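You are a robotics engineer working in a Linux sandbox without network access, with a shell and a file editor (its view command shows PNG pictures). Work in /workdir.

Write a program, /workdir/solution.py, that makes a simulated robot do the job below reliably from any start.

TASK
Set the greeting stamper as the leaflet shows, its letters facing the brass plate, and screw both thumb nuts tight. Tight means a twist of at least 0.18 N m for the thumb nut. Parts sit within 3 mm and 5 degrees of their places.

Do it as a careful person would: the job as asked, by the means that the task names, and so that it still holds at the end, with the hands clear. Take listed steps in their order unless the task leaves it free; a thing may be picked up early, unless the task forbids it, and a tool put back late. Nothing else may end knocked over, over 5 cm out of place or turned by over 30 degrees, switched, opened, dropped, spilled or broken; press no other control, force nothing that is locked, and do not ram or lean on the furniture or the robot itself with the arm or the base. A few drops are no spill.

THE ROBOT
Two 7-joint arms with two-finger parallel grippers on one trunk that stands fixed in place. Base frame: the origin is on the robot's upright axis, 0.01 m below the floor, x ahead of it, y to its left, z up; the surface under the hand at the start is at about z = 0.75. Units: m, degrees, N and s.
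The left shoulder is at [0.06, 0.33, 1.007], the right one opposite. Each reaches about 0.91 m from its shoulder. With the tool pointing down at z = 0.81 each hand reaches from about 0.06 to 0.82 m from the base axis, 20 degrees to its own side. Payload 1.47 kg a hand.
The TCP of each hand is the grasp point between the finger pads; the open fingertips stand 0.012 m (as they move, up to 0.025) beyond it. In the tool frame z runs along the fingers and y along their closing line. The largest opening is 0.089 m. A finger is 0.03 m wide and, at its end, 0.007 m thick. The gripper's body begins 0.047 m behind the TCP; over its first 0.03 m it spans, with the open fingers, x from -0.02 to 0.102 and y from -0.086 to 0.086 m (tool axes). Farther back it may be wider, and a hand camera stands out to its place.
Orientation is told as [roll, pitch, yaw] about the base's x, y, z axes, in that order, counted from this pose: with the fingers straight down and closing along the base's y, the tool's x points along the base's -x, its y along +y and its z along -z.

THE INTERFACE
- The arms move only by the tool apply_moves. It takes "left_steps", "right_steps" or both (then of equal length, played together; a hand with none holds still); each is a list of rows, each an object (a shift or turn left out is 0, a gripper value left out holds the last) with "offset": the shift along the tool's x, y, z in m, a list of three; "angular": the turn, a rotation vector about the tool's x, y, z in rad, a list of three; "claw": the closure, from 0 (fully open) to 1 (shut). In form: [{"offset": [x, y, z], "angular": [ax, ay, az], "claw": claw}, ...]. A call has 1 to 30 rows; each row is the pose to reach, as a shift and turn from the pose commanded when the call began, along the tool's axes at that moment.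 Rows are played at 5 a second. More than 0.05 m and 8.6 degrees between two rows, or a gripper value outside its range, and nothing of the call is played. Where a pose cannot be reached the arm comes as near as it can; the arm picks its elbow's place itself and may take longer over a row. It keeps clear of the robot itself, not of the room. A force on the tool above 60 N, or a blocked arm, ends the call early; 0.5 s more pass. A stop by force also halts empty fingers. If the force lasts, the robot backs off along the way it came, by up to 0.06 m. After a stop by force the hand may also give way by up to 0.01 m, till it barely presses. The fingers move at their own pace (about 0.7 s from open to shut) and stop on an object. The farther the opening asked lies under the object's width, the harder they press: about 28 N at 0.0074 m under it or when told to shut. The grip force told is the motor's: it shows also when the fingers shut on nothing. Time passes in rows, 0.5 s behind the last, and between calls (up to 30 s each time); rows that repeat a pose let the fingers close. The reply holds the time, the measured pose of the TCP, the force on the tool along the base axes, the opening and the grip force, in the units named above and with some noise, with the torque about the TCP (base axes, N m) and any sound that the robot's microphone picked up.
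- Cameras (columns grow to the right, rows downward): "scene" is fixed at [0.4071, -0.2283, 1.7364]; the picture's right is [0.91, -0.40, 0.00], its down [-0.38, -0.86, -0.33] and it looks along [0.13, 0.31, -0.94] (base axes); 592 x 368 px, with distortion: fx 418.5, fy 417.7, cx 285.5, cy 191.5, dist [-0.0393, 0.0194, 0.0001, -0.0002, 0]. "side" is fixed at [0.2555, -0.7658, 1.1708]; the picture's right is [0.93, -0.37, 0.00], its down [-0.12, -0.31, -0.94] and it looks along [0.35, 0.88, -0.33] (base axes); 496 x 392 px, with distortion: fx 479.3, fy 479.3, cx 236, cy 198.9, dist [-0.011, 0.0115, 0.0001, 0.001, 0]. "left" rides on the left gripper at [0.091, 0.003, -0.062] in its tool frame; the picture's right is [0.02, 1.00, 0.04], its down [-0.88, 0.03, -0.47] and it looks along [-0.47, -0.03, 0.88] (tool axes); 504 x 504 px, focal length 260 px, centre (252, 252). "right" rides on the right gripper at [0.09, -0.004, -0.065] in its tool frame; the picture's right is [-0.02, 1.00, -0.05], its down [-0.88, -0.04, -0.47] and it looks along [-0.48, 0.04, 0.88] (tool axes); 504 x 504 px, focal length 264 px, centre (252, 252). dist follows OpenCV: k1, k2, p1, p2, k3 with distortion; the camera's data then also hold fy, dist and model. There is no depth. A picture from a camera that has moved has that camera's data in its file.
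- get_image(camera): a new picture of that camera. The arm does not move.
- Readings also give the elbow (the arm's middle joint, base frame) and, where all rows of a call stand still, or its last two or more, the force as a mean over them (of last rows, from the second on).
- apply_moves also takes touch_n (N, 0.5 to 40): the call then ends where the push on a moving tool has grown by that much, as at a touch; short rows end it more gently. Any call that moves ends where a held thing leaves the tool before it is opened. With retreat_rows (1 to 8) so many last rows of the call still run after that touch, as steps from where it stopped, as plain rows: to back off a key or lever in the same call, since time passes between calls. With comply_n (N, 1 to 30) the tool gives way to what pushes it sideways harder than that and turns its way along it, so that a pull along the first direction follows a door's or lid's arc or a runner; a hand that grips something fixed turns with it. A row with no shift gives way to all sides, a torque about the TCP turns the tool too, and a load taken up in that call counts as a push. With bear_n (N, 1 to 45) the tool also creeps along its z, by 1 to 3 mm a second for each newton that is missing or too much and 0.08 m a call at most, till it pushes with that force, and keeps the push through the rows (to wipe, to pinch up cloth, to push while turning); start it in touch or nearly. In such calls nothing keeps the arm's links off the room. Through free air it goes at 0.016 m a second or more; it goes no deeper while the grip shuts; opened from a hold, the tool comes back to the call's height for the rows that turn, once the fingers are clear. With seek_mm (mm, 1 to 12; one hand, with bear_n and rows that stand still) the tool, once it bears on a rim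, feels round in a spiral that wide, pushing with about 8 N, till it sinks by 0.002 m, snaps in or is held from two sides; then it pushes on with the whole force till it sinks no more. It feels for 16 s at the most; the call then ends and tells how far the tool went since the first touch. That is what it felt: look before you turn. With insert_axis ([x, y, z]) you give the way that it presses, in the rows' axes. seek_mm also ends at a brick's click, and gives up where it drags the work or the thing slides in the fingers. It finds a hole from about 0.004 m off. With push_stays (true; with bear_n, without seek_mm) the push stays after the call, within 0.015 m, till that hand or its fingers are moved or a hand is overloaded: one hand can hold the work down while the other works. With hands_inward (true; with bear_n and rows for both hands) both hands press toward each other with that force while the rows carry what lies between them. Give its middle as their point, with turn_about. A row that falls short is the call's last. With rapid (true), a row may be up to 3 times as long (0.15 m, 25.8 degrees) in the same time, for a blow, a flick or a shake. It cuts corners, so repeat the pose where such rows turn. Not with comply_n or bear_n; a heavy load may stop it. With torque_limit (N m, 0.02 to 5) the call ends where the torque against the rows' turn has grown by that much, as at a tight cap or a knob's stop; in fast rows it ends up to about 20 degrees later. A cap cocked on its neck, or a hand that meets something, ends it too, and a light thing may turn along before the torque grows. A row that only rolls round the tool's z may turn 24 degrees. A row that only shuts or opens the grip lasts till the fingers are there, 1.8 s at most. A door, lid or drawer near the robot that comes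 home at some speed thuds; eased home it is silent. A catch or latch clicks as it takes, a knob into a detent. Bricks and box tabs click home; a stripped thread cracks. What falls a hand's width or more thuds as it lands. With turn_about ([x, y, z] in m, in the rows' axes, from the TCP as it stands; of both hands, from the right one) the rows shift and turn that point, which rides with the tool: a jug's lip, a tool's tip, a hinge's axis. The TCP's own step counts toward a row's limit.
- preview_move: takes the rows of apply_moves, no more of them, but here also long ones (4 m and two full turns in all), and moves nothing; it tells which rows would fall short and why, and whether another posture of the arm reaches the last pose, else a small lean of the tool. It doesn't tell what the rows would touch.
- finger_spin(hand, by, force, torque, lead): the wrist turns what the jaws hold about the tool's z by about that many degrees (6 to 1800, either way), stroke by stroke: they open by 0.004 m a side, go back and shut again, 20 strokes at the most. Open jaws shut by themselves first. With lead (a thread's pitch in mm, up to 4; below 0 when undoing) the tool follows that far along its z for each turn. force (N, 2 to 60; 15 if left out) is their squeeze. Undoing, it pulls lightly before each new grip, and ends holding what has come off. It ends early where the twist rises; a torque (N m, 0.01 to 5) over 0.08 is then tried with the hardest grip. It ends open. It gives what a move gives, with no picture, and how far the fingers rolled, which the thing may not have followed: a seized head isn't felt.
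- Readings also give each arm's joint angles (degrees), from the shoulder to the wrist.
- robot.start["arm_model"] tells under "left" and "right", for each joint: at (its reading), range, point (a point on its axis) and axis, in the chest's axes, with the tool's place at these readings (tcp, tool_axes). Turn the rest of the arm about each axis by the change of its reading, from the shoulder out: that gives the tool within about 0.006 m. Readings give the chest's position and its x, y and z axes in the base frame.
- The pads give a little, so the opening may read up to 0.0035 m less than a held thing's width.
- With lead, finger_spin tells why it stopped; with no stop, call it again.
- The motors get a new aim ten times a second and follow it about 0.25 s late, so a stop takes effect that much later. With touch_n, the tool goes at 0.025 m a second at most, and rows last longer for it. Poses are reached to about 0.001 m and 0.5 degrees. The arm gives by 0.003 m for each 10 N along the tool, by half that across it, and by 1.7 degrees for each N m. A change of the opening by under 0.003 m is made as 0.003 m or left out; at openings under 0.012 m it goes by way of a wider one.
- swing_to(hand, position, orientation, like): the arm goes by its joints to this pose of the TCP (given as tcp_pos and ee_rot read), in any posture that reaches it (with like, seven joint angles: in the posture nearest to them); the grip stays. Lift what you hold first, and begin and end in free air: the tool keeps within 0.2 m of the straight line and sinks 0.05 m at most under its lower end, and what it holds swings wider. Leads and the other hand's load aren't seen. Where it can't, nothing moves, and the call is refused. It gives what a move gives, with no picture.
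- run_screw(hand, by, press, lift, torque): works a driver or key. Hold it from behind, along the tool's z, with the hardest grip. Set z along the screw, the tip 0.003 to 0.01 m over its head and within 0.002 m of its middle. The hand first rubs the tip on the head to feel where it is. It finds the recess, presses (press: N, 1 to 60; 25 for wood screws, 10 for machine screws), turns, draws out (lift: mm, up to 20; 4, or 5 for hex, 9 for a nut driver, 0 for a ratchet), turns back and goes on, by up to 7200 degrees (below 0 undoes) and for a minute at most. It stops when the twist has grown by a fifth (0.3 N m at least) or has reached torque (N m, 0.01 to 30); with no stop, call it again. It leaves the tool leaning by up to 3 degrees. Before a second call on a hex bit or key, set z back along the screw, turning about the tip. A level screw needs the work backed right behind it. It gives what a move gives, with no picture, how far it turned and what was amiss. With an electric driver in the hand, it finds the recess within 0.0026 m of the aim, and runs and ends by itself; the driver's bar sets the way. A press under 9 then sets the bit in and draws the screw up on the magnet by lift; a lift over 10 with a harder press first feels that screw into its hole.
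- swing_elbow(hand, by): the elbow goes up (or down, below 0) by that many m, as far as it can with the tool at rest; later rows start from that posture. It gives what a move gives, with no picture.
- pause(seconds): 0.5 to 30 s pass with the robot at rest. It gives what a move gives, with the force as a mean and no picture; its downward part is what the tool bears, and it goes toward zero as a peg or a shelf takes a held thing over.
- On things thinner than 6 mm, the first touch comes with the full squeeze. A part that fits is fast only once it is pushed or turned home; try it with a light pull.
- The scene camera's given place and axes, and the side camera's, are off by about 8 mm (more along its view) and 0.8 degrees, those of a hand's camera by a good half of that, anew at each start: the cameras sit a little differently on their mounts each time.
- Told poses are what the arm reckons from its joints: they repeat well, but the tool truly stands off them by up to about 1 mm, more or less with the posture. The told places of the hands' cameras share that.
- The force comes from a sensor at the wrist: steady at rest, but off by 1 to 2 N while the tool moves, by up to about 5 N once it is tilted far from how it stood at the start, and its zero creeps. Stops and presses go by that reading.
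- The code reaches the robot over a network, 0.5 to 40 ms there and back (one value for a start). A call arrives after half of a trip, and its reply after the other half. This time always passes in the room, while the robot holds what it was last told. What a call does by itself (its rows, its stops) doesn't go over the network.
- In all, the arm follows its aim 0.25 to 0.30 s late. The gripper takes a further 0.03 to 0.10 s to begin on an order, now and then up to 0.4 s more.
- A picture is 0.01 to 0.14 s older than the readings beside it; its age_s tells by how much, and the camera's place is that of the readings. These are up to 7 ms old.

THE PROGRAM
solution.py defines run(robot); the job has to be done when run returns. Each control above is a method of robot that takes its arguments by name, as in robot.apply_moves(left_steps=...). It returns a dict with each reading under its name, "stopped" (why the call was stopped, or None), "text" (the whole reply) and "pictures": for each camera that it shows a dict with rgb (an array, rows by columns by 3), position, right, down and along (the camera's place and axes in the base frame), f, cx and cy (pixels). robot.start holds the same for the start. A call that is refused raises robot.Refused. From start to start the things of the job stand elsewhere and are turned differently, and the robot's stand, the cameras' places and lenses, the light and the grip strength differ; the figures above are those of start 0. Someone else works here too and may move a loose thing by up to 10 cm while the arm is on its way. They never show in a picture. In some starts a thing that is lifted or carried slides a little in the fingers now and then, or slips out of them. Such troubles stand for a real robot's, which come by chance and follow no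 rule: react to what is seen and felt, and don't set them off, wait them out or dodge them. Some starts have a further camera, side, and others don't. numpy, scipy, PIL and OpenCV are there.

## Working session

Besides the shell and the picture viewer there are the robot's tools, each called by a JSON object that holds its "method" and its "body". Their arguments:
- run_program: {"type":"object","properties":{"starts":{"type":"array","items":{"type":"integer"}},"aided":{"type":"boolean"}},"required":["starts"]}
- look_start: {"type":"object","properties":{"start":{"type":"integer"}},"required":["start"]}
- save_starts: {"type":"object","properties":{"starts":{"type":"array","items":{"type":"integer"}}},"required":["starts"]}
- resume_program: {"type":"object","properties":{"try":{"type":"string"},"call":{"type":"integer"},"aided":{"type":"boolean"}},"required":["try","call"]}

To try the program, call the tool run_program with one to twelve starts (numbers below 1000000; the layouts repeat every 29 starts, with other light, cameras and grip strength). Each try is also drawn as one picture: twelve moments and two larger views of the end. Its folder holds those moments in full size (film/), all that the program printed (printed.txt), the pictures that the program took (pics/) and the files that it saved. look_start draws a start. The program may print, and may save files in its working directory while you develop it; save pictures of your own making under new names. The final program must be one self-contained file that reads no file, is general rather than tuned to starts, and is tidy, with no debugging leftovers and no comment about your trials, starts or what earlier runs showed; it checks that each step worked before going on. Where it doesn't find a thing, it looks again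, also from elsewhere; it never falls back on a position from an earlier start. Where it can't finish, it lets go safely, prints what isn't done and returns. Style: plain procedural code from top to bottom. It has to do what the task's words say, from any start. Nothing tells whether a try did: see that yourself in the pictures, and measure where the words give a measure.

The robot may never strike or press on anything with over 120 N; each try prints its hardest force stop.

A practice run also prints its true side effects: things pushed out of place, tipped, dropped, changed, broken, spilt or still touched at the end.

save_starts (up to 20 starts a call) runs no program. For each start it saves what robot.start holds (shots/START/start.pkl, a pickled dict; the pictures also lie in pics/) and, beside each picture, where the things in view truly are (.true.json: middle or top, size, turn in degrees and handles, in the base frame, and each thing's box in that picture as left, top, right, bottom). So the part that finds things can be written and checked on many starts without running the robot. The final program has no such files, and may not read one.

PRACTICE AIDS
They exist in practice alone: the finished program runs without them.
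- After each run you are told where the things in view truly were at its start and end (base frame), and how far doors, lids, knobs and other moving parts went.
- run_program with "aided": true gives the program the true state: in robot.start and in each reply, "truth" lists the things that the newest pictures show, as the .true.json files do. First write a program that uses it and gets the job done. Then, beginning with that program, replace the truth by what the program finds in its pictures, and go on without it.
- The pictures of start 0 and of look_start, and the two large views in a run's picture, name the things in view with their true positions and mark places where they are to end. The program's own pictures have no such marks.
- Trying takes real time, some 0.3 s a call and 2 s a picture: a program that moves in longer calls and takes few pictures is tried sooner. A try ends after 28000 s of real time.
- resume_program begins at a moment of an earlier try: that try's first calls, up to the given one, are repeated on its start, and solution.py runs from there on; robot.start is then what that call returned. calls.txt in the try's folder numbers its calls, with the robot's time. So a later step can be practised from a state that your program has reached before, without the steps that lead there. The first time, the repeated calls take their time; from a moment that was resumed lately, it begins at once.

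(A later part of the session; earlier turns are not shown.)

```bash
cd /workdir && cat src/p3.py; sed -n 1,270p src/p4.py
```

```text
# ---------------------------------------------------------------- pictures and edge fitting

def told_camera(picture):
    pose = shift(*np.array(picture["position"]) * 1000)
    axes = np.array([picture["right"], picture["down"], picture["along"]]).T
    pose[:3, :3] = Rotation.from_matrix(axes).as_matrix()
    return pose


def make_view(job, hand, picture):
    smooth = cv2.GaussianBlur(np.asarray(picture["rgb"], np.float32), (0, 0), 0.7)
    return {"hand": hand, "tool": told_camera(picture) @ inv(job["told_camera"][hand]),
            "opening": opening_of(job, hand), "image": smooth,
            "focal": picture["f"], "centre": np.array([picture["cx"], picture["cy"]]) - 0.5}


def take_view(job, hand):
    job["reply"] = job["robot"].pause(seconds=0.5)
    return make_view(job, hand, job["robot"].get_image(camera=hand)["pictures"][hand])


def camera_of(job, view):
    return view["tool"] @ job["camera"][view["hand"]]


def to_pixels(view, points):
    """Pixels of points given in the camera's own frame."""
    return points[..., :2] / np.maximum(points[..., 2:], 1) * view["focal"] + view["centre"]


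def project(job, view, points):
    return to_pixels(view, apply(inv(camera_of(job, view)), points))


def on_plane(job, view, pixel, height):
    """Where the ray through a pixel meets the level plane at this height."""
    camera = camera_of(job, view)
    ray = camera[:3, :3] @ np.r_[(pixel - view["centre"]) / view["focal"], 1]
    return camera[:3, 3] + ray * (height - camera[2, 3]) / min(ray[2], -1e-3)


def lookup(image, pixels):
    """The image's values at a two-dimensional array of pixels."""
    pixels = pixels.astype(np.float32)
    return cv2.remap(image, pixels[..., 0], pixels[..., 1], cv2.INTER_LINEAR, borderMode=cv2.BORDER_REPLICATE)


def in_sight(job, view, points, solids=(), margin=1.5):
    """Which points lie in the picture, hidden neither by the hand nor by the solids."""
    pixels = project(job, view, points)
    inside = (pixels.min(1) > 5) & (pixels < np.array(view["image"].shape[1::-1]) - 6).all(1)
    hand = [(view["tool"] @ pose, half, rounded) for pose, half, rounded in hand_solids(view["opening"])]
    inside[inside] = ~hidden(camera_of(job, view)[:3, 3], points[inside], hand + list(solids), margin)
    return inside


def visible_edges(job, view, name, pose):
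    """The part's edge samples, at nominal size, that this view shows. A fitted cover's count as the frame's."""
    shape = SHAPES[kind_of(name)]
    eye = apply(inv(pose), camera_of(job, view)[:3, 3]) / job["scale"]
    samples = [shape["edges"]]
    for x, radius, (low, high), count in shape["barrels"]:
        for side in (-1, 1):
            a = np.arctan2(eye[1], eye[0] - x) + side * np.arccos(min(1, radius / np.hypot(eye[0] - x, eye[1])))
            foot = (x + radius * np.cos(a), radius * np.sin(a))
            samples.append(line(foot + (low,), foot + (high,), count))
    samples = np.vstack(samples)
    samples = samples[~hidden(eye, samples[:, :3], shape["solids"], -0.3)]
    margin = 0 if any(name == held for held, _ in job["held"].values()) else 1.5
    samples = samples[in_sight(job, view, apply(pose, samples[:, :3] * job["scale"]), other_solids(job, name), margin)]
    if name == "frame" and "cover" in job["fitted"]:
        on_cover = visible_edges(job, view, "cover", pose @ job["fitted"]["cover"])
        samples = np.vstack([samples, on_cover + [0, 0, COVER_SEAT, 0, 0, 0]])
    return samples


def trace(view, samples, poses):
    """Pixels and unit tangents of edge samples, for a stack of poses in the camera's frame."""
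    rotations = np.swapaxes(poses[:, :3, :3], 1, 2)
    points = samples[:, :3] @ rotations + poses[:, None, :3, 3]
    pixels = to_pixels(view, points)
    return pixels, unit(to_pixels(view, points + samples[:, 3:] @ rotations) - pixels)


def nearest_edges(view, pixels, tangents, reach):
    """Search across each sample for an edge. Returns its pixel, the normal and whether there is one."""
    normals = tangents[:, ::-1] * [1, -1]
    steps = np.arange(-reach - 1, reach + 1.01, 0.5)
    across = pixels[:, None] + normals[:, None] * steps[:, None]
    profile = np.mean([lookup(view["image"], across + tangents[:, None] * t) for t in (-1, 0, 1)], 0)
    slope = norm(profile[:, 2:] - profile[:, :-2], axis=2)
    peaks = (slope[:, 1:-1] >= slope[:, 2:]) & (slope[:, 1:-1] >= slope[:, :-2])
    best = np.argmax(np.sqrt(slope[:, 1:-1]) * peaks * np.exp(-0.6 * (steps[2:-2] / reach) ** 2), 1)
    index = np.arange(len(pixels))
    before, top, after = (slope[index, best + k] for k in range(3))
    offsets = steps[best + 2] + 0.25 * np.clip((before - after) / np.minimum(before - 2 * top + after, -1e-6), -1, 1)
    return pixels + normals * offsets[:, None], normals, peaks[index, best] & (top > 4.5)


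def edge_clarity(image, pixels, tangents, span=1.5):
    """From -1 to 1, how clearly the image shows an edge along each tangent."""
    across, along = (norm(lookup(image, pixels + way) - lookup(image, pixels - way), axis=2)
                     for way in (tangents[..., ::-1] * [span, -span], tangents * span))
    return np.tanh((across - along) / 35)


def search_edges(sights, place, trials):
    """Of the trial parameters, those that put the samples on the clearest edges.

    `sights` lists (view, samples); `place` maps a stack of parameters to a stack of poses for each sight.
    """
    softened = [cv2.GaussianBlur(view["image"], (0, 0), 0.9) for view, _ in sights]
    scores = [sum(edge_clarity(image, *trace(view, samples, poses)).sum(1)
                  for (view, samples), image, poses in zip(sights, softened, place(batch)))
              for batch in np.array_split(trials, 1 + len(trials) // 1500)]
    return trials[np.argmax(np.concatenate(scores))]


def fit_edges(sights, place, start, spread, reaches=(4, 3, 2, 1.5)):
    """Robust least squares on the edges, each parameter held to zero by its spread.

    Returns the parameters and the share of the samples that lie on an edge.
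    """
    values, stiffness = np.array(start, float), 1 / np.maximum(spread, 1e-4) ** 2
    for reach in reaches:
        stack = values + np.vstack([np.zeros(len(values)), np.eye(len(values)) * 0.01])
        misses = []
        for (view, samples), poses in zip(sights, place(stack)):
            pixels, tangents = trace(view, samples, poses)
            edges, normals, found = nearest_edges(view, pixels[0], tangents[0], reach)
            misses.append(((pixels - edges) * normals).sum(2)[:, found])
        misses = np.hstack(misses)
        slopes, change = (misses[1:] - misses[0]) / 0.01, np.zeros(len(values))
        for _ in range(10):
            weighted = slopes / (1 + ((misses[0] + change @ slopes) / (0.35 * reach)) ** 2) ** 2
            change = -np.linalg.solve(weighted @ slopes.T + np.diag(stiffness),
                                      weighted @ misses[0] + stiffness * values)
        values += change
    return values, np.sum(np.abs(misses[0] + change @ slopes) < 0.8) / sum(len(s) for _, s in sights)


def trial_grid(ranges, steps):
    axes = [np.linspace(-r, r, 2 * int(np.ceil(r / step)) + 1) for r, step in zip(ranges, steps)]
    return np.stack(np.meshgrid(*axes), -1).reshape(-1, len(axes))


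def fit_part(job, views, name, pose, ranges, spread, axes=None):
    """Fit a part's pose to the views. Returns the pose and the share of its edges that were found.

    It is sought within `ranges` and refined within `spread`: six values each, along and about `axes`.
    What the search finds counts only if it fits clearly better than the pose as given.
    """
    axes = shift(*pose[:3, 3]) if axes is None else axes
    sized = inv(axes) @ pose @ np.diag([job["scale"]] * 3 + [1])

    def sighted(values):
        sights = [(view, visible_edges(job, view, name, axes @ nudge(values) @ inv(axes) @ pose)) for view in views]
        sights = [(view, samples) for view, samples in sights if len(samples) >= 15]
        cameras = [inv(camera_of(job, view)) @ axes for view, _ in sights]
        return sights, lambda stack: [camera @ nudge(stack) @ sized for camera in cameras]

    def refined(values):
        sights, place = sighted(values)
        return fit_edges(sights, place, values, np.array(spread)) if sights else (values, 0.0)

    values, quality = refined(np.zeros(6))
    sights, place = sighted(np.zeros(6))
    if sights and any(ranges):
        step = min(norm(camera_of(job, view)[:3, 3] - pose[:3, 3]) / view["focal"] for view in views) * 2.5
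        angle_step = np.degrees(step / (85 if kind_of(name) in ("frame", "cover") else 16))
        found, found_quality = refined(search_edges(sights, place, trial_grid(ranges, [step] * 3 + [angle_step] * 3)))
        if found_quality > quality + 0.03:
            values, quality = found, found_quality
    return axes @ nudge(values) @ inv(axes) @ pose, quality


def finger_sights(views):
    """The fingers' outlines, each in the mean of all the views with that opening."""
    sights = []
    for state, opening in (("open", FULL_OPENING), ("shut", 0)):
        alike = [view for view in views if abs(view["opening"] - opening) < 1]
        if alike:
            merged = dict(alike[0], image=np.mean([view["image"] for view in alike], 0))
            sights.append((merged, np.vstack([FINGER_EDGES[state], FINGER_EDGES[state] * [1, -1, 1, 1, -1, 1]])))
    return sights


def calibrate_on_fingers(job, hand, views):
    """Find how the camera truly sits on the hand from where it sees the fingers."""
    sights, told = finger_sights(views), job["told_camera"][hand]

    def place(stack):
        return [inv(nudge(stack) @ told)] * len(sights)

    values = search_edges(sights, place, trial_grid((13, 13, 15, 0, 0, 0), [1.0] * 6))
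    values, quality = fit_edges(sights, place, values, np.array([5, 5, 5, 0.8, 0.5, 0.8]))
    if quality > 0.6:
        job["camera"][hand], job["finger_sights"][hand] = nudge(values) @ told, sights
    return quality > 0.6


# ---------------------------------------------------------------- finding things

# Hue range, least saturation and least brightness, in a picture balanced so that the board is grey 100.
PAINTS = {"red": (-22, 9, 0.42, 35), "orange": (11, 29, 0.56, 70), "green": (85, 165, 0.2, 20),
          "blue": (200, 243, 0.3, 25), "purple": (248, 305, 0.25, 25)}
BLOCKS = [colour + " block" for colour in PAINTS]
NUTS = ["first nut", "second nut"]
PLAN_STEP = 2.0
PLAN = np.stack(np.meshgrid(np.arange(240, 1000, PLAN_STEP), np.arange(-680, 680, PLAN_STEP)), -1)


def hue_saturation_value(image, grey):
    hue, saturation, value = cv2.split(cv2.cvtColor((image * 100 / grey).astype(np.float32), cv2.COLOR_RGB2HSV))
    return (hue + 40) % 360 - 40, saturation, value


def paint_mask(image, grey, colour):
    hue, saturation, value = hue_saturation_value(image, grey)
    low, high, least_saturation, least_value = PAINTS[colour]
    return ((hue > low) & (hue < high) & (saturation > least_saturation) & (value > least_value)).astype(np.uint8)


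def likeness(image, grey, name):
    """For each pixel, how much it looks like the part's head and like its body; about 0.35 is neutral."""
    hue, saturation, value = hue_saturation_value(image, grey)
    if name in BLOCKS:
        head = paint_mask(image, grey, name.split()[0])
        body = 0.35 - head
    elif name in NUTS:
        head = body = np.clip(1.6 - np.abs(hue - 41) / 9, 0, 1) * np.clip((saturation - 0.35) / 0.35, 0, 1.2)
    else:
        body = np.clip((saturation - 0.1) / 0.2, 0, 1) * (np.abs(hue - 22) < 25)
        head = body * np.clip((value - 70) / 55, 0, 1)
    return np.dstack([head, body]).astype(np.float32)


def resample(job, view, points):
    """The colours that a view shows at a grid of points, and where it shows them."""
    coarse = points[::3, ::3]
    seen = in_sight(job, view, coarse.reshape(-1, 3), margin=3).reshape(coarse.shape[:2]).astype(np.uint8)
    seen = cv2.resize(seen, points.shape[1::-1], interpolation=cv2.INTER_NEAREST) > 0
    return lookup(view["image"], project(job, view, points)), seen


def plan_view(job, view, height):
    """The view redrawn as seen from straight above, for things this high above the board."""
    return resample(job, view, np.dstack([PLAN, np.full(PLAN.shape[:2], job["board_top"] + height)]))


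def grey_of(job, view):
    """The colour that the grey board has in this view."""
    if "grey" not in view:
        colours, seen = plan_view(job, view, 0)
        if "board" in job:
            seen &= board_margin(job, PLAN) > 12
        colours = colours[seen]
        if len(colours) > 1500:
            warmth = colours[:, 0] / (colours[:, 2] + 1)
            colours = colours[warmth <= np.percentile(warmth, 85 if "board" in job else 25)]
            job["grey"][view["hand"]] = np.median(colours, 0)
        view["grey"] = job["grey"][view["hand"]]
    return view["grey"]


def board_margin(job, places):
    """How far places lie inside the board's edge; below zero outside it."""
    pose, half = job["board"]
    return (half - np.abs((places[..., :2] - pose[:2, 3]) @ pose[:2, :2])).min(-1)


def before_leaflet(job, places):
    if "leaflet" not in job:
        return board_margin(job, places) > 0
    sheet = job["leaflet"]
    return (places[..., :2] - sheet[:2, 3]) @ sheet[:2, 1] < 0


def find_board(job, views):
    """The grey board, as a pose with x along it and y towards the leaflet, and its half sizes."""
    votes = np.zeros(PLAN.shape[:2])
    for view in views:
        colours, seen = plan_view(job, view, 0)
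        _, saturation, value = hue_saturation_value(cv2.blur(colours, (3, 3)), grey_of(job, view))
        votes += seen * np.where((saturation < 0.15) & (value > 50) & (value < 150), 1, -1)
    mask = cv2.morphologyEx((votes > 0).astype(np.uint8), cv2.MORPH_OPEN, np.ones((9, 9)))
    outlines = cv2.findContours(mask, cv2.RETR_EXTERNAL, cv2.CHAIN_APPROX_NONE)[0]
    if not outlines:
        return False
    middle, size, angle = cv2.minAreaRect(max(outlines, key=cv2.contourArea))
    yaw = wrap(angle + 90 * (size[0] > size[1]), 180) - 90
    half = np.array([max(size), min(size)]) * PLAN_STEP / 2
    if not (300 < half[0] < 460 and 115 < half[1] < 185):
        return False
    job["board"] = shift(*PLAN[0, 0] + np.array(middle) * PLAN_STEP) @ turn(z=yaw), half
    for view in views:
        del view["grey"]
    return True


def find_leaflet(job, views):
    """The sheet that leans back behind the board: origin at the middle of its foot, y up the page."""
    def sheet(stack):
        return job["board"][0] @ shift(0, job["board"][1][1] + 25, job["board_top"] - 4) @ nudge(stack) @ turn(55)

    rim = np.vstack([line((-210, 0, 0), (210, 0, 0), 20, 0.03), line((210, 0, 0), (210, 315, 0), 16, 0.03),
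                     line((-210, 315, 0), (-210, 0, 0), 16, 0.03)])
    inward = np.cross(UP, rim[:, 3:])
    values, contrast = np.zeros(6), 0
    for ranges, step, band in (((48, 120, 10), 6, 7), ((8, 8, 2), 1.5, 3)):
        trials = values + trial_grid((ranges[1], ranges[0], 0, 0, 0, ranges[2]), [step] * 5 + [step / 4])
        poses, scores, count = sheet(trials), np.zeros(len(trials)), 1
        for view in views:
            seen = in_sight(job, view, apply(sheet(values), rim[:, :3]), margin=8)
            if seen.any():
                whiteness = cv2.blur((view["image"] / grey_of(job, view)).min(2), (3, 3))
                in_camera = inv(camera_of(job, view)) @ poses
                inner, outer = (lookup(whiteness, trace(view, np.c_[rim[:, :3] + inward * side, inward][seen],
                                                        in_camera)[0]) for side in (band, -band))
                scores += np.clip(inner - outer, -0.8, 0.8).sum(1)
                count += seen.sum()
        values, contrast = trials[np.argmax(scores)], scores.max() / count
    if contrast > 0.2:
        job["leaflet"] = sheet(values)
    return contrast > 0.2


def update_furniture(job):
    top = job["board_top"]
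    job["furniture"] = [box((200, 1300), (-900, 900), (0, top - 6))]
    if "board" in job:
        pose, half = job["board"]
        job["furniture"].append((pose @ shift(z=top - 50), np.r_[half + 5, 50], False))
    if "leaflet" in job:
        job["furniture"].append((job["leaflet"] @ shift(0, 158, -36), np.array([215, 163, 40]), False))


def template_matches(feature, seen, draw, size, yaws, count):
    """The best places of a drawn shape in a plan view, as (score, place, yaw)."""
    grid = np.stack(np.meshgrid(*[np.arange(-size, size + 0.1, PLAN_STEP)] * 2), -1)
    feature = np.where(seen, feature, 0).astype(np.float32)
    scores = []
    for yaw in yaws:
        inside, around = draw(*np.abs(grid @ turn(z=yaw)[:2, :2]).transpose(2, 0, 1))
        around &= ~inside
        kernel = (inside / inside.sum() - around / around.sum()).astype(np.float32)
        unseen = cv2.filter2D((~seen).astype(np.float32), -1, np.abs(kernel))
        scores.append(cv2.filter2D(feature, -1, kernel) - 0.5 * unseen)
    best, best_yaw, matches = np.max(scores, 0), np.argmax(scores, 0), []
    for _ in range(count):
        cell = np.unravel_index(np.argmax(best), best.shape)
        matches.append((best[cell], PLAN[cell], yaws[best_yaw[cell]]))
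        best[norm(PLAN - PLAN[cell], axis=2) < 25] = -1
    return matches


def paint_blobs(job, view, colour):
    """The convex outlines of the patches of a block's paint."""
    mask = paint_mask(view["image"], grey_of(job, view), colour)
    mask = cv2.morphologyEx(cv2.medianBlur(mask, 3), cv2.MORPH_CLOSE, np.ones((5, 5)))
    hulls = [cv2.convexHull(outline) for outline in cv2.findContours(mask, cv2.RETR_EXTERNAL, cv2.CHAIN_APPROX_SIMPLE)[0]]
    return [hull[:, 0].astype(np.float32) for hull in hulls if cv2.contourArea(hull) > 30]


def blob_middle(hull):
    moments = cv2.moments(hull)
    return np.array([moments["m10"], moments["m01"]]) / moments["m00"]


def block_sightings(job, view, name):
    """Patches of the block's paint that have a block's size, as (score, place of the head, outline)."""
    sightings, camera = [], camera_of(job, view)
    for hull in paint_blobs(job, view, name.split()[0]):
        place = on_plane(job, view, blob_middle(hull), job["board_top"] + 18)
        ray = apply(inv(camera), place)
        area = cv2.contourArea(hull) * (ray[2] / view["focal"]) ** 2 * unit(ray)[2] / job["scale"] ** 2
        roundness = 4 * np.pi * cv2.contourArea(hull) / cv2.arcLength(hull, True) ** 2
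        if 150 < area < 1500 and roundness > 0.55 and before_leaflet(job, place) and place[0] > PLAN[0, 0, 0]:
            sightings.append((roundness - 0.4 * abs(np.log(area / 720)), place, hull))
    return sightings


def sightings_of(job, view, name):
    """Where this view seems to show the part, as (score, rough pose)."""
    kind, scale, top = kind_of(name), job["scale"], job["board_top"]
    if kind == "block":
        return [(score, shift(*place[:2], top)) for score, place, _ in block_sightings(job, view, name)]
    colours, seen = plan_view(job, view, 11)
    alike = likeness(colours, grey_of(job, view), name)[..., 1]
    seen &= before_leaflet(job, PLAN)
    if kind == "nut":
        matches = template_matches(alike, seen, lambda x, y: (np.hypot(x, y) < 13 * scale, np.hypot(x, y) < 21),
                                   22, [0], 4)
    else:
        margin = board_margin(job, PLAN)
        beside_board = seen & (np.abs(margin + 40) < 25)
        if beside_board.any():
            table = np.median(colours[beside_board], 0)
            alike *= (margin > 12) | (norm(colours - table, axis=2) > 0.25 * norm(table))
        half_width = 23 if kind == "frame" else 14

        def draw(x, y):
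            x, y = x / scale, y / scale
            return ((x < 94) & (y < half_width) & ((kind == "cover") | (x > 58) | (y > 9)),
                    (x < 104) & (y < half_width + 10))

        matches = template_matches(alike, seen, draw, 116, np.arange(0, 180, 5), 2)
    return [(score, shift(*place, top) @ turn(z=yaw)) for score, place, yaw in matches if score > 0.12]


def likely_poses(job, views, name):
    """Rough poses of a part from several views, the best supported first, leaving out other parts' places."""
    sightings = sorted((found for view in views for found in sightings_of(job, view, name)), key=lambda s: -s[0])
    rivals = {"nut": NUTS + ["orange block"], "cover": ["frame"]}.get(kind_of(name), [])
    taken = [job["parts"][other][:2, 3] for other in rivals if other != name and other in job["parts"]]
    groups = []
    for score, pose in sightings:
        near = [group for group in groups if apart(group[1], pose)[0] < 25]
        if near:
            near[0][0] += 0.3 * score ** 2
        elif all(norm(pose[:2, 3] - place) > (45 if name == "cover" else 18) for place in taken):
            groups.append([score, pose])
    return [pose for _, pose in sorted(groups, key=lambda group: -group[0])]


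def look_from(job, hand, pose):
    """Go there and take a view. Returns a list of that view, empty if the way was blocked."""
    return [take_view(job, hand)] if travel(job, hand, pose) else []


def survey(job, hand):
    """Look over one side of the table from high up."""
    stations = ((500, 260, 40, -8), (640, 300, 35, 8), (640, 90, 32, 20), (500, 60, 32, -5))
    return [view for x, y, roll, lean in stations for view in
            look_from(job, hand, upright_tool(job, hand, (x, y * SIDE[hand], job["board_top"] + 250), roll, lean))]


def viewpoints(job, point, height, hands=SIDE):
    """A hand, and its free poses at this height over a point, by wrist roll. It leans if the point is far."""
    hands = sorted(hands, key=lambda hand: norm(point - job["shoulder"][hand]))
    for hand, (extra, lean) in itertools.product(hands, itertools.product((0, 30, 60), (0, 10, 20, 30, 40))):
        points, solids = laden_points(job, hand), other_solids(job, held_by(job, hand)) + job["furniture"]
        poses = {roll: upright_tool(job, hand, point, roll, lean) @ shift(z=-height - extra)
                 for roll in range(40, 321, 20)}
        poses = {roll: pose for roll, pose in poses.items()
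                 if reachable(job, hand, pose) and clearance(apply(pose, points), solids) > 14}
        if len(poses) > 7:
            return hand, poses
    return hands[0], {}


def views_around(job, point, height, hands=SIDE):
    """Yield the growing list of close views of a point, from up to three sides."""
    hand, poses = viewpoints(job, point, height, hands)
    rolls = (60, 180, 300) if job["reply"][hand + "_joint angles"][6] < 0 else (300, 180, 60)
    views = []
    for wanted in rolls if poses else ():
        views += look_from(job, hand, poses[min(poses, key=lambda roll: abs(roll - wanted))])
        if views:
            yield views


def view_facing(job, point, direction, height, hands=SIDE):
    """A list of one view of a point, with the camera standing off in this direction."""
    hand, poses = viewpoints(job, point, height, hands)
    return look_from(job, hand, max(poses.values(), key=lambda pose: pose[:3, 0] @ direction)) if poses else []


def block_faces():
    """Patches on the faces of a block's head, as (does it bear a letter, outward normal, points)."""
    u, v = trial_grid((1, 1), (0.125, 0.125)).T
```

```bash
cd /workdir && sed -n 270,530p src/p4.py
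```

```text
    u, v = trial_grid((1, 1), (0.125, 0.125)).T
    one, height = np.ones(len(u)), HEAD_MIDDLE + 4.5 * v
    return ([(True, (0, 0, 1), np.c_[8 * u, 10.5 * v, BLOCK_TOP * one])]
            + [(side < 0, (0, side, 0), np.c_[8 * u, side * 14 * one, height]) for side in (-1, 1)]
            + [(False, (side, 0, 0), np.c_[side * 11 * one, 10 * u, height]) for side in (-1, 1)])


@functools.cache
def skin_of(kind):
    """Evenly spread points on a part's head and body, their outward normals and which of the two they lie on."""
    rows = []
    for piece, normal in itertools.product((0, 1), np.r_[np.eye(3), -np.eye(3)]):
        pose, half, rounded = SHAPES[kind]["solids"][piece]
        points = trial_grid((half - 2.5) * (normal == 0), np.maximum(half / 5, 6.3)) + normal * half
        normals = 0 * points + normal
        if rounded:
            points[:, :2] = unit(points[:, :2]) * np.abs(points[:, :2]).max(1, keepdims=True)
            normals[:, :2] = unit(points[:, :2]) * (normal[2] == 0)
        rows.append(np.c_[apply(pose, points), normals, np.full(len(points), piece)])
    rows = np.vstack(rows)
    return rows[:, :3], rows[:, 3:6], rows[:, 6].astype(int)


def pose_scores(job, view, name, poses, blur):
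    """How well each of a stack of poses puts the part's edges on edges and its faces on their colours."""
    shape, (points, normals, pieces) = SHAPES[kind_of(name)], skin_of(kind_of(name))
    in_camera = inv(camera_of(job, view)) @ poses @ np.diag([job["scale"]] * 3 + [1])
    eyes, edges = inv(in_camera)[:, None, :3, 3], shape["edges"][::2]
    image, alike = (cv2.GaussianBlur(layer, (0, 0), blur)
                    for layer in (view["image"], likeness(view["image"], grey_of(job, view), name)))
    clarity = edge_clarity(image, *trace(view, edges, in_camera), 1.5 * blur) - 0.15
    gain = lookup(alike, trace(view, np.c_[points, normals], in_camera)[0])[:, np.arange(len(points)), pieces] - 0.35
    area = np.maximum(unit(eyes[:, 0]) @ normals.T, 0) * ~hidden(eyes, points, shape["solids"][:2], -0.3)
    return (clarity * ~hidden(eyes, edges[:, :3], shape["solids"][:2], -0.3)).sum(1) + (gain * area).sum(1)


def head_place(job, views, name, around, reach):
    """Where within this reach the views show a spot like the part's head, other parts aside, and how clearly."""
    grid = trial_grid((reach, reach, 40), (reach / 20, reach / 20, 5)) + [*around[:2], job["board_top"] + 38]
    votes = np.zeros(len(grid))
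    for view in views:
        alike = likeness(view["image"], grey_of(job, view), name)[..., 0]
        size = (12 if name in BLOCKS else 8.5) * view["focal"] / norm(camera_of(job, view)[:3, 3] - around)
        spots = cv2.GaussianBlur(alike, (0, 0), size) - cv2.GaussianBlur(alike, (0, 0), 2 * size)
        votes += lookup(spots, project(job, view, grid)[None])[0] * in_sight(job, view, grid) / len(views)
    for other, pose in job["parts"].items():
        if other not in (name, "frame"):
            votes[norm(grid - middle_of(job, other, pose), axis=1) < 18] = 0
    return grid[np.argmax(votes)], votes.max()


def search_poses(job, views, name, middle, upright):
    """Likely poses of a part whose head is about at this middle, by rounds of trials round the best so far."""
    to_foot, chance = shift(*-middle_of(job, name, np.eye(4))), np.random.default_rng(0)
    turns = trial_grid((0, 0, 90), [5] * 3) if upright else Rotation.random(20000, chance).as_rotvec(degrees=True)
    heads = shift(*middle) @ nudge(np.c_[0 * turns, turns])
    heights = heads[:, 2, :3] @ surface_points(solids_of(job, name, to_foot), 30).T + middle[2] - job["board_top"]
    heads = heads[np.argsort(np.maximum(-heights.min(1), 9) + np.maximum(heights.max(1), 95))[:3000], None]
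    freedom = np.r_[1, 1, 1, np.array([3, 1, 1] if name == "cover" else [3, 3, 3]) * (UP if upright else 1)]
    for kept, spread, blur in ((120, 3, 3), (60, 2, 3), (30, 1.4, 2), (16, 1, 1.5), (12, 0.6, 1.2), (8, 0, 1)):
        scores = sum(pose_scores(job, view, name, heads.reshape(-1, 4, 4) @ to_foot, blur) for view in views)
        scores = scores.reshape(heads.shape[:2])
        best = np.argsort(-scores.max(1))[:kept // 4 if upright else kept]
        changes = chance.normal(0, spread, (len(best), 1440 // kept, 6)) * freedom
        changes[:, 0] = 0
        heads = heads[best, scores[best].argmax(1), None] @ nudge(changes)
    return heads[:, 0] @ to_foot


def lettering_misfit(job, views, name, pose):
    """How badly the block's lettered and plain faces agree with the views if it has this pose."""
    misfit = 0.0
    for view, (lettered, normal, points) in itertools.product(views, block_faces()):
        eye = apply(inv(pose), camera_of(job, view)[:3, 3]) / job["scale"]
        places = apply(pose, points * job["scale"])
        seen = ~hidden(eye, points, SHAPES["block"]["solids"], -0.2) & in_sight(job, view, places, other_solids(job, name))
        weight = (unit(eye - points.mean(0)) @ normal - 0.12) * seen.mean()
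        if weight > 0.05:
            colours = lookup(view["image"], project(job, view, places[seen])[None]) / grey_of(job, view)
            dark, pale = np.percentile(colours.min(2), (15, 88)) + 0.05
            misfit += weight * abs(lettered - np.clip(2 * (pale / dark - 1.25), 0, 1))
    return misfit


def fit_any_pose(job, views, name, middle):
    """The part's pose, however it lies, from views of several sides; None if they leave it in doubt."""
    fits = []
    for upright in (True, False):
        for pose in search_poses(job, views, name, middle, upright):
            pose, quality = fit_part(job, views, name, pose, [0] * 6, (2, 2, 2, 6, 6, 6), shift(*middle))
            misfits = [lettering_misfit(job, views, name, pose @ turn(z=yaw)) if name in BLOCKS else yaw
                       for yaw in (0, 180)]
            fits.append((quality - 0.2 * min(misfits) / len(views), np.ptp(misfits), pose @ turn(z=180 * np.argmin(misfits))))
        merit, certainty, pose = max(fits, key=lambda fit: fit[0])
        if merit > 0.7:
            break
    if (merit < 0.5 or certainty < 0.1) if len(views) > 2 else (merit < 0.7 or certainty < 0.2):
        return None
    flat = resting_flat(job, name, pose)
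    return flat if apart(flat, pose)[1] < (1.5 if name == "cover" else 5) else pose


def fit_standing(job, views, name, rough):
    """Fit a part that stands level on the board or on the table beside it. Returns the pose and its quality."""
    margin, yaw_range = board_margin(job, rough[:3, 3]), 0 if name in NUTS else 4
    floors = job["board_top"] + np.array([0] * int(margin > -15) + [-6] * int(margin < 10))
    poses = [shift(*rough[:2, 3], floor) @ turn(z=bearing(rough[:3, 0])) for floor in floors]
    return max((fit_part(job, views, name, pose, (10, 10, 0, 0, 0, yaw_range), (9, 9, 1, 0, 0, yaw_range))
                for pose in poses), key=lambda fit: fit[1])


def middle_of(job, name, pose):
    """The middle of the piece of a part that is gripped."""
    height = {"block": HEAD_MIDDLE, "nut": 8.5, "cover": 45, "frame": 9}[kind_of(name)]
    return apply(pose, (0, 0, height * job["scale"]))


def resting_flat(job, name, pose):
    """The pose turned about its middle until its most nearly upright axis is upright."""
    axis = pose[:3, np.argmax(np.abs(pose[2, :3]))]
    middle = middle_of(job, name, pose)
    return shift(*middle) @ turn(*-lean_of(axis * np.sign(axis[2]))) @ shift(*-middle) @ pose


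def examine(job, name, rough):
    """Look closely at where a part seems to be. If it is there, note its exact pose and return True."""
    known, middle = dict(job["parts"]), middle_of(job, name, rough)
    put(job, name, rough)
    for views in views_around(job, middle, {"frame": 110, "cover": 75}.get(name, 55)):
        standing, quality = (None, 0) if name in BLOCKS else fit_standing(job, views, name, rough)
        head, clarity = (None, 0) if name == "frame" or quality > 0.7 else head_place(job, views, name, middle, 44)
        if quality < 0.3 and clarity < 0.1:
            break
        if len(views) < 2:
            continue
        pose = fit_any_pose(job, views, name, head) if clarity >= 0.1 else None
        if pose is not None or quality > (0.55 if len(views) > 2 else 0.7):
            put(job, name, standing if pose is None else pose)
            job["examined"].add(name)
            return True
    job["parts"] = known
    return False


def note_loose_parts(job, views):
    """Bring the rough places of all parts that are not yet fitted up to date."""
    for name in BLOCKS + ["cover"] + NUTS:
        if name not in job["fitted"]:
            poses = likely_poses(job, views, name)[:1]
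            if poses and (name not in job["parts"] or apart(poses[0], job["parts"][name])[0] > 30):
                job["parts"][name] = poses[0]
                job["examined"].discard(name)


def locate(job, name):
    """Find a loose part exactly: where it was last seen, else round about there, else anywhere on the table."""
    if name in job["parts"]:
        if examine(job, name, job["parts"][name]):
            return True
        around = np.r_[job["parts"][name][:2, 3], job["board_top"]]
        for views in views_around(job, around, 190):
            if len(views) == 1:
                roughs = likely_poses(job, views, name)[:1]
            else:
                roughs = [shift(*head_place(job, views, name, around, 140)[0] - middle_of(job, name, np.eye(4)))]
            if any(examine(job, name, rough) for rough in roughs):
                return True
    for _ in range(2):
        views = survey(job, "left") + survey(job, "right")
        if any(examine(job, name, rough) for rough in likely_poses(job, views, name)[:4]):
            return True
    return False


def plate_score(job, views, pose):
    """How much more the middle of the frame's -y side looks like brass than its ends do."""
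    x, z = np.meshgrid(np.arange(-80, 81.0, 2), np.arange(5, 12.0))
    points = apply(pose, np.dstack([x, 0 * x - 23.5, z]) * job["scale"])
    view = max(views, key=lambda v: -unit(camera_of(job, v)[:3, 3] - pose[:3, 3]) @ pose[:3, 1])
    seen = in_sight(job, view, points.reshape(-1, 3), other_solids(job, "frame")).reshape(x.shape)
    colours = lookup(view["image"], project(job, view, points)) / grey_of(job, view)
    yellowness = (colours[..., 1] - colours[..., 2]) / (colours[..., 1] + 0.05)
    middle, ends = yellowness[seen & (np.abs(x) < 24)], yellowness[seen & (np.abs(x) > 38)]
    return np.median(middle) - np.median(ends) if min(len(middle), len(ends)) > 20 else 0.0


def calibrate_on_frame(job, hand, views, pose):
    """Fit the frame's pose, the parts' scale and the camera's seat together. Returns the pose, or None."""
    fingers, seat = job["finger_sights"][hand], job["camera"][hand]
    sights = [(view, visible_edges(job, view, "frame", pose)) for view in views]
    sights = [(view, samples) for view, samples in sights if len(samples) > 120]

    def place(stack):
        from_tool = inv(nudge(stack[:, :6]) @ seat)
        frame = shift(*pose[:3, 3]) @ nudge(stack[:, 6:12]) @ moved_to(pose, np.zeros(3))
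        frame[:, :3, :3] *= job["scale"] * (1 + stack[:, 12, None, None] / 100)
        return [from_tool @ inv(view["tool"]) @ frame for view, _ in sights] + [from_tool] * len(fingers)

    spread = np.array([0.2, 0.2, 0.2, 0.2, 0.6, 0.2, 5, 5, 9, 0.1, 0.1, 3, 5])
    values, quality = fit_edges(sights + fingers, place, np.zeros(13), spread, (3, 3, 2, 2, 1.5))
    if quality < 0.6 or len(sights) < 3:
        return None
    job["camera"][hand] = nudge(values[:6]) @ seat
    job["scale"] *= 1 + values[12] / 100
    return shift(*pose[:3, 3] + values[6:9]) @ turn(z=values[11]) @ moved_to(pose, np.zeros(3))


def size_up_frame(job, views, rough):
    """Find the frame's height and scale, both still unknown, from distant views. Returns pose, scale, quality."""
    sights = [(view, visible_edges(job, view, "frame", rough)) for view in views]
    sights = [(view, samples) for view, samples in sights if len(samples) > 120]
    if len(sights) < 2:
        return rough, 1.0, 0.0
    cameras = [inv(camera_of(job, view)) @ rough for view, _ in sights]

    def place(stack):
        frame = nudge(stack[:, :6])
        frame[:, :3, :3] *= 1 + stack[:, 6, None, None] / 100
        return [camera @ frame for camera in cameras]

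    trials = trial_grid((15, 12, 21, 0, 0, 4, 8), (3, 3, 3, 1, 1, 2, 4))
    values = search_edges([(view, samples[::3]) for view, samples in sights], place, trials)
    values, quality = fit_edges(sights, place, values, np.array([20, 20, 20, 0, 0, 5, 10]), (3, 2, 2, 1.5))
    return rough @ nudge(values[:6]), 1 + values[6] / 100, quality


def read_leaflet(job, view):
    """The blocks' names from left to right as steps 2 to 4 draw them, or None if that is not plain to see.

    Each step draws its new blocks in full colour, in one row, and those already set pale.
    """
    x, y = np.meshgrid(np.arange(-100, 200.0), np.arange(175, 245.0))
    colours, seen = resample(job, view, apply(job["leaflet"], np.dstack([x, y, 0 * x])))
    hue, saturation, _ = hue_saturation_value(colours, np.percentile(colours.reshape(-1, 3), 75, axis=0))
    found = []
    for colour, (low, high, least_saturation, _) in PAINTS.items():
        ink = cv2.blur(((hue > low) & (hue < high) & seen) * saturation ** 3, (20, 24))
        peak = ink >= 0.9 * ink.max()
        if ink.max() < 0.15 * least_saturation ** 3:
            return None
        found.append((x[peak].mean(), y[peak].mean(), np.ptp(x[peak]), colour + " block"))
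    across, heights, widths, order = zip(*sorted(found))
    return list(order) if min(np.diff(across)) > 12 and np.ptp(heights) < 15 and max(widths) < 20 else None


def leaflet_viewpoints(job):
    """Yield hands and poses that face the leaflet's upper row of pictures."""
    solids = other_solids(job) + job["furniture"]
    row = apply(job["leaflet"], (50, 235, 0))
    hands = sorted(SIDE, key=lambda hand: norm(row - job["shoulder"][hand]))
    for distance, lean, hand in itertools.product((280, 330, 380), (30, 42), hands):
        tool = upright_tool(job, hand, row, 35, lean)
        camera = tool @ job["camera"][hand]
        tool = shift(*row - camera[:3, 3] - distance * camera[:3, 2]) @ tool
        if reachable(job, hand, tool) and clearance(apply(tool, hand_points(job, hand, FULL_OPENING)), solids) > 30:
            yield hand, tool
```

```bash
cd /workdir && cat src/p5.py src/p5b.py
```

```text
# ---------------------------------------------------------------- choosing grasps
# A grip is the tool's pose in the part's frame. job["held"][hand] is the part's name and its pose in the tool frame.

APPROACH = 45
FINGER_GAP = 6
WOUND_BACK = {"left": 320, "right": 170}


def grips_for(job, name):
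    """The ways to hold a loose part by its head, as (awkwardness, grip, width), the plainest first.

    A bite tells how far the head lies beside the pads' middle and how far the fingertips reach past it.
    """
    kind, scale = kind_of(name), job["scale"]
    height, yaw_step, bites = {"block": (HEAD_MIDDLE, 90, ((0, 5), (7, 5), (10, 5))),
                               "nut": (8.2, 15, ((0, 4), (6, 4), (10, 4), (12.5, 1.5))),
                               "cover": (45, 15, ((0, 10), (8, 6)))}[kind]
    pitches = range(-40, 41, 10) if kind != "block" and job["parts"][name][2, 2] > 0.99 else np.arange(-180, 180, 7.5)
    bites = sorted({(side * offset, depth) for offset, depth in bites for side in (-1, 1)})
    grips = []
    for yaw, pitch, (offset, depth) in itertools.product(range(0, 360, yaw_step), pitches, bites):
        width = scale * {"block": 22 if yaw % 180 else 28, "nut": 26, "cover": 30}[kind]
        aimed = shift(z=height * scale) @ turn(z=yaw) @ turn(y=pitch) @ DOWN
        awkwardness = abs(pitch) + 1.5 * abs(offset) + 30 / depth + 0.2 * abs(wrap(yaw - 90, 180)) * (kind == "cover")
        grips.append((awkwardness, aimed @ shift(offset, 0, depth * scale - fingertip(width)), width))
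    return sorted(grips, key=lambda grip: grip[0])


def frame_grip(job, yaw, along, pitch):
    """A way to hold the frame across its base, as (awkwardness, grip, width)."""
    width = 46 * job["scale"]
    tips = shift(along * job["scale"], 0, 4 + 16 * np.sin(np.radians(abs(pitch))))
    grip = turn(z=yaw) @ tips @ turn(y=pitch) @ DOWN @ shift(z=-fingertip(width))
    return 0.3 * abs(pitch) + 0.1 * abs(along), grip, width


def room_for(job, hand, tool, width, solids):
    """The hand's clearance when it takes or lets go of something at this tool pose; zero if it can't be there."""
    if tool[2, 2] > -0.48 or not reachable(job, hand, tool):
        return 0.0
    shut, spread = (hand_points(job, hand, opening) for opening in (width, width + 2 * FINGER_GAP))
    room = clearance(apply(tool, shut), solids)
    if room > 1.5:
        room = min(room, clearance(apply(tool, np.vstack([spread, spread - 22 * UP])), solids))
    return room if room > 1.5 else 0.0


def seats_for(job, name, seat):
    """The poses, alike by the part's symmetry, at which it enters a seat given in the frame's own axes."""
    yaws = {"nut": range(0, 360, 10), "cover": (0, 180)}.get(kind_of(name), (0,))
    return [job["parts"]["frame"] @ seat @ turn(z=yaw) for yaw in yaws]


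def best_entry(job, hand, name, seat, grip, width):
    """The seat's pose that suits this grip best and what it costs, or None if the grip can't seat the part."""
    lean = norm(lean_of(-grip[:3, 2]))
    if lean > {"nut": 4, "cover": 32, "block": 24}[kind_of(name)] or (name in NUTS and norm(grip[:2, 3]) > 2):
        return None
    solids = other_solids(job, name) + job["furniture"]
    roll = WOUND_BACK[hand] if name in NUTS else 180
    for pose in sorted(seats_for(job, name, seat), key=lambda pose: abs(posture(job, hand, pose @ grip)[3] - roll)):
        room = room_for(job, hand, pose @ grip, width, solids)
        if room:
            return pose, 12 / room + 0.1 * max(posture(job, hand, pose @ grip)[1] - 560, 0)
    return None


def free_grips(job, name, pose, grips):
    """Yield those of the grips with which a hand can take the part from this pose, as (cost, hand, grip, width).

    A grip that was tried at that very place before costs more, so that a failure isn't repeated.
    """
    others = other_solids(job, name)
    for (cost, grip, width), hand in itertools.product(grips, SIDE):
        tool = pose @ grip
        room = room_for(job, hand, tool, width, others + job["furniture"])
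        if room:
            beside = clearance(apply(tool, gripper_points(round(width + 2 * FINGER_GAP))), others)
            stretch = max(posture(job, hand, tool)[1] - 560, 0)
            repeats = sum(np.less(apart(tool, tried), (12, 25)).all() for tried in job["tried"].get(name, ()))
            yield cost + 12 / room + 60 / beside + 0.1 * stretch + 50 * repeats, hand, grip, width


def nearer_hand(job, point):
    return min(SIDE, key=lambda hand: norm(point - job["shoulder"][hand]))


def free_spots(job, name, seat):
    """Places on the board to set a part down, handy for the hand that will seat it, as (cost, place)."""
    board, half = job["board"]
    target = apply(job["parts"]["frame"], seat[:3, 3])
    shoulder, solids = job["shoulder"][nearer_hand(job, target)], other_solids(job, name)
    places = apply(board, trial_grid((*(half - 30), 0), (20, 20, 1)) + UP * job["board_top"])
    spots = [(max(norm((place - shoulder)[:2]), 580) + 0.1 * norm(place - target), place)
             for place in places if clearance(place[None], solids) >= 40]
    return sorted(spots, key=lambda spot: spot[0])


def best_stop(job, hand, name, grip, width, spots):
    """Where and how to set down a part held like this, upright if possible, as (cost, pose); or None."""
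    others = other_solids(job, name)
    outline = surface_points(solids_of(job, name, np.eye(4)), 9)
    for angle in (0,) if name == "cover" else (0, 90, -90):
        face = turn(*angle * grip[:3, 1])
        if (face @ grip)[2, 2] > -0.48:
            continue
        resting = shift(z=-apply(face, outline)[:, 2].min()) @ face
        if apply(resting @ grip, hand_points(job, hand, width))[:, 2].min() < 1.6:
            continue
        for cost, place in spots:
            choices = []
            for yaw in range(0, 360, 15) if norm((place - job["shoulder"][hand])[:2]) < 850 else ():
                pose = shift(*place) @ turn(z=yaw) @ resting
                if reachable(job, hand, pose @ grip) and board_margin(job, apply(pose, outline)).min() > 8:
                    choices.append((abs(posture(job, hand, pose @ grip)[3] - 90), yaw, pose))
            for _, _, pose in sorted(choices):
                if (clearance(apply(pose, outline), others) > 28 and room_for(job, hand, pose @ grip, width, others) > 10
                        and room_for(job, hand, pose @ grip, width, job["furniture"])):
                    return cost + 500 * (1 - face[2, 2]), pose
    return None


def choose_grip(job, name, seat):
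    """A hand, grip and width that take the part straight to its seat or else to a better place; or None."""
    options = sorted(free_grips(job, name, job["parts"][name], grips_for(job, name)), key=lambda option: option[0])
    plans = []
    for cost, hand, grip, width in options:
        if plans and cost > min(plan[0] for plan in plans):
            break
        entry = best_entry(job, hand, name, seat, grip, width)
        if entry:
            plans.append((cost + entry[1], hand, grip, width))
    if not plans:
        spots = free_spots(job, name, seat)
        for cost, hand, grip, width in options:
            stop = best_stop(job, hand, name, grip, width, spots)
            if stop:
                plans.append((cost + stop[0], hand, grip, width))
                if stop[1][2, 2] > 0.9 and len(plans) >= 6:
                    break
    return min(plans, key=lambda plan: plan[0])[1:] if plans else None


# ---------------------------------------------------------------- handling the parts

def creep(job, hand, target, step, force=4):
    """Move slowly until the target or a touch. Returns how far short of the target the tool stopped."""
    glide(job, hand, target, step=step, touch_n=force)
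    return apart(tool_pose(job, hand), target)[0]


def let_go(job, hand):
    """Open the fingers a little, draw them back along their length and open them fully."""
    set_opening(job, hand, opening_of(job, hand) + 2 * FINGER_GAP)
    if hand in job["held"]:
        name, in_hand = job["held"].pop(hand)
        put(job, name, tool_pose(job, hand) @ in_hand)
    glide(job, hand, job["aim"][hand] @ shift(z=-30), step=6)
    rise(job, hand, max(job["board_top"] + 125 - job["aim"][hand][2, 3], 10))
    set_opening(job, hand, FULL_OPENING)


def pick(job, hand, name, grip, width):
    """Look at the part once more from close by, then go down and grip it. True if the fingers hold it."""
    pose = job["parts"][name]
    job["tried"].setdefault(name, []).append(pose @ grip)
    views = look_from(job, hand, pose @ grip @ shift(z=-APPROACH))
    yaw_range = 0 if name in NUTS else 3
    if views:
        pose, quality = fit_part(job, views, name, pose, (3, 3, 0, 0, 0, yaw_range), (3, 3, 0.3, 0, 0, yaw_range))
    if not views or quality < 0.42:
        return False
    put(job, name, pose)
    set_opening(job, hand, width + 2 * FINGER_GAP)
    glide(job, hand, pose @ grip @ shift(z=-25), step=8)
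    if creep(job, hand, pose @ grip, 2.5) > 2.5:
        glide(job, hand, job["aim"][hand] @ shift(z=-APPROACH), step=10)
        set_opening(job, hand, FULL_OPENING)
        return False
    if not -5 < set_opening(job, hand, max(width - 12, 0)) - width < 2:
        set_opening(job, hand, width + FINGER_GAP)
        let_go(job, hand)
        return False
    in_hand = inv(tool_pose(job, hand)) @ pose
    centring = shift(y=-apply(in_hand, grip[:3, 3])[1])
    job["held"][hand], job["grip_width"] = (name, moved_to(inv(grip), (centring @ in_hand)[:3, 3])), width
    return True


def still_held(job, hand):
    return opening_of(job, hand) > job["grip_width"] - 7


def check_hold(job, hand, view):
    """Measure how the part sits in the fingers, where it can slide and swivel. False if it isn't seen there."""
    name, in_hand = job["held"][hand]
    expected, axes = view["tool"] @ in_hand, view["tool"] @ shift(*middle_of(job, name, in_hand))
    swivel = 3 * (name == "cover")
    pose, quality = fit_part(job, [view], name, expected, (0,) * 6, (0.5, 0.1, 0.1, 0.2, 0.2, swivel + 0.3), axes)
    slid, slid_quality = fit_part(job, [view], name, expected, (7, 0, 9, 0, 24, swivel),
                                  (9, 0.1, 9, swivel + 0.3, 20, swivel + 0.3), axes)
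    distance, angle = apart(expected, slid)
    if slid_quality > quality + (0 if distance > 2.5 or angle > 4.5 else 0.12):
        pose, quality = slid, slid_quality
    if quality > 0.45:
        job["held"][hand], job["parts"][name] = (name, inv(view["tool"]) @ pose), pose
    return quality > 0.45 and still_held(job, hand)


def refit_frame(job, views, reach=4):
    """Update the frame's pose from new views. False if it isn't near where it was."""
    pose = moved_to(job["parts"]["frame"], [*job["parts"]["frame"][:2, 3], job["board_top"]])
    pose, quality = fit_part(job, views, "frame", pose, (reach, reach, 0, 0, 0, reach * 0.7), (10, 10, 1, 0, 0, 10))
    if quality > 0.45:
        put(job, "frame", pose)
    return quality > 0.45


def set_aside(job, hand, seat):
    """Set the held part down on a free spot from which it can be taken anew."""
    name, in_hand = job["held"][hand]
    stop = best_stop(job, hand, name, inv(in_hand), job["grip_width"], free_spots(job, name, seat))
    if stop and still_held(job, hand):
        tool = stop[1] @ inv(in_hand)
        if travel(job, hand, shift(z=60) @ tool) and creep(job, hand, shift(z=8) @ tool, 5) < 2:
            creep(job, hand, shift(z=-3) @ tool, 1)
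    let_go(job, hand)


def line_up(job, hand, seat, height):
    """Hover with the held part over its seat and look at both. Returns the tool pose that seats it, or None."""
    name, looked = held_by(job, hand), False
    for _ in range(4):
        grip = inv(job["held"][hand][1])
        entry = best_entry(job, hand, name, seat, grip, job["grip_width"])
        if entry is None or looked:
            return entry and entry[0] @ grip
        hover = shift(z=height) @ entry[0] @ grip
        if norm((hover - job["aim"][hand])[:2, 3]) < 10 and hover[2, 3] < job["aim"][hand][2, 3] + 3:
            glide(job, hand, moved_to(hover, np.r_[hover[:2, 3], job["aim"][hand][2, 3]]))
            arrived = not glide(job, hand, hover, step=8)
        else:
            arrived = travel(job, hand, hover)
        view = take_view(job, hand)
        if not (check_hold(job, hand, view) and arrived):
            break
        looked = refit_frame(job, [view])
        if not looked and not confirm_frame(job):
            break
    return None


def insert(job, hand, seat, depth):
    """Lower the held part this deep into its seat, trying again where it lands on the rim. True if it is home."""
    high = job["board_top"] + 70 - apply(job["parts"]["frame"], seat[:3, 3])[2]
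    if line_up(job, hand, seat, max(high, depth + 20)) is None:
        return False
    for x, y in ((0, 0), (0, 0), (1, 0), (-1, 0), (0, 1), (0, -1)):
        tool = line_up(job, hand, seat, depth + 5)
        if tool is None:
            return False
        tool = tool @ shift(x, y)
        glide(job, hand, shift(z=depth + 3) @ tool, step=1)
        creep(job, hand, shift(z=-1.5) @ tool, min(depth / 4, 1.2), force=10)
        if tool_pose(job, hand)[2, 3] - tool[2, 3] < 3 and still_held(job, hand):
            return True
        rise(job, hand, tool[2, 3] + depth + 5 - job["aim"][hand][2, 3])
    return False


def is_seated(job, name, seat, hands=SIDE):
    """Look from the plate's side whether the part sits in its seat, and a block with its letter to the front.

    If so, it is noted as fitted: a nut at the height at which it is seen on its stud.
    """
    pose = job["parts"][name]
    if apart(pose, job["parts"]["frame"] @ seat)[0] > 8:
        return False
    views = view_facing(job, middle_of(job, name, pose), -job["parts"]["frame"][:3, 1], 75, hands)
    if not views or not refit_frame(job, views):
        return False
    wanted, travel_range = min(seats_for(job, name, seat), key=lambda other: apart(other, pose)[1]), 2 * (name in NUTS)
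    pose, quality = fit_part(job, views, name, wanted, (0, 0, travel_range, 0, 0, 0), (1, 0.3, 2, 1, 1, 1),
                             moved_to(job["parts"]["frame"], wanted[:3, 3]))
    distance, angle = apart(pose, wanted)
    faces_front = name not in BLOCKS or (lettering_misfit(job, views, name, pose)
                                         < lettering_misfit(job, views, name, pose @ turn(z=180)))
    if quality < 0.45 or distance > 2 + travel_range or angle > 4 or not faces_front:
        return False
    job["fitted"][name] = shift(z=(pose - wanted)[2, 3] * (name in NUTS)) @ seat
    put(job, "frame", job["parts"]["frame"])
    return True


# ---------------------------------------------------------------- turning the nuts
# Twists are in N m. The frame is so light that it would turn along, so the other hand holds it.

THREAD_PITCH = 1.0
STROKE, SHORT_STROKE = 150, 15
BEAR_DOWN = 1.5
SNUG, TIGHT, TIGHTEN_TO = 0.12, 0.18, 0.27


def rolled_from(job, hand, start):
    """How far the tool has turned clockwise from this pose."""
    return (bearing((inv(start) @ job["aim"][hand])[:3, 0]) + 60) % 360 - 60


def stroke(job, hand, start, goal, step, **options):
    """Turn the held nut on, following its thread, to this angle from the start pose. Returns why it stopped, or None."""
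    angle = rolled_from(job, hand, start)
    poses = [start @ turn(z=a) @ shift(z=BEAR_DOWN + THREAD_PITCH * a / 360)
             for a in np.linspace(angle, goal, 2 + int(abs(goal - angle) / step))]
    return play(job, hand, poses, pressing=True, **options)


def start_thread(job, hand):
    """Give a nut that was just set on its stud a first twist, so that it stays on."""
    start = job["aim"][hand]
    room = 150 + SIDE[hand] * (posture(job, hand, start)[3] - 180)
    stroke(job, hand, start, min(STROKE, room), 19, torque_limit=TIGHT)
    play(job, hand, [job["aim"][hand] @ shift(z=-BEAR_DOWN)])


def wind_back(job, hand, start):
    """Let go of the nut, roll back to the start pose and grip again. Returns the twist read with nothing held."""
    play(job, hand, [job["aim"][hand] @ shift(z=-BEAR_DOWN)] * 2, job["grip_width"] + 2 * FINGER_GAP)
    play(job, hand, [start @ turn(z=a) for a in np.linspace(rolled_from(job, hand, start), 0, 9)] + [start] * 2)
    idle = job["reply"][hand + "_moment"][2]
    set_opening(job, hand, job["grip_width"] - 12)
    return idle


def turns_left(job, name):
    """How many turns the nut still stands above the level cover."""
    return (job["fitted"][name][2, 3] - NUT_SEAT * job["scale"]) / THREAD_PITCH


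def spin_nut(job, hand, name, turns):
    """Screw the held nut on until it is tight, by so many turns at the most. Returns the greatest twist that it bore.

    Near the cover it goes on in short strokes, until the twist is ample or grows no more because the pads slip.
    """
    start, remaining, twists, finished = job["aim"][hand], 360 * turns, [0.0], False
    while not finished and remaining > SHORT_STROKE:
        idle, goal = wind_back(job, hand, start), min(STROKE, remaining)
        if twists[-1] < SNUG and turns_left(job, name) > 0.9:
            stroke(job, hand, start, goal - SHORT_STROKE, 19, torque_limit=TIGHT)
        while not finished and rolled_from(job, hand, start) < goal - SHORT_STROKE / 2:
            blocked = stroke(job, hand, start, rolled_from(job, hand, start) + SHORT_STROKE, 5.5)
            twists.append(job["reply"][hand + "_moment"][2] - idle)
            slipping = max(twists) >= TIGHT and np.argmax(twists) < len(twists) - 12
            finished = blocked or slipping or twists[-1] >= TIGHTEN_TO or not still_held(job, hand)
        angle = rolled_from(job, hand, start)
        sinking = shift(z=-THREAD_PITCH * np.clip(turns_left(job, name), 0, angle / 360))
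        start, job["fitted"][name], remaining = sinking @ start, sinking @ job["fitted"][name], remaining - goal
    return max(twists)


def screw_down(job, name, turns):
    """Hold the frame's far end with one hand and screw the nut on with the other. Returns the twist that it bore."""
    hand, twist = nearer_hand(job, job["parts"][name][:3, 3]), 0.0
    _, grip, width = frame_grip(job, 180 * (job["fitted"][name][0, 3] > 0), 76, 45)
    if not pick(job, OTHER[hand], "frame", grip, width):
        confirm_frame(job)
        return twist
    pose, (_, grip, width) = job["parts"][name], grips_for(job, name)[0]
    tool = upright_tool(job, hand, apply(pose, grip[:3, 3]) + UP, WOUND_BACK[hand])
    if pick(job, hand, name, inv(pose) @ tool, width):
        twist = spin_nut(job, hand, name, turns)
        let_go(job, hand)
    park(job, hand)
    let_go(job, OTHER[hand])
    return twist
```

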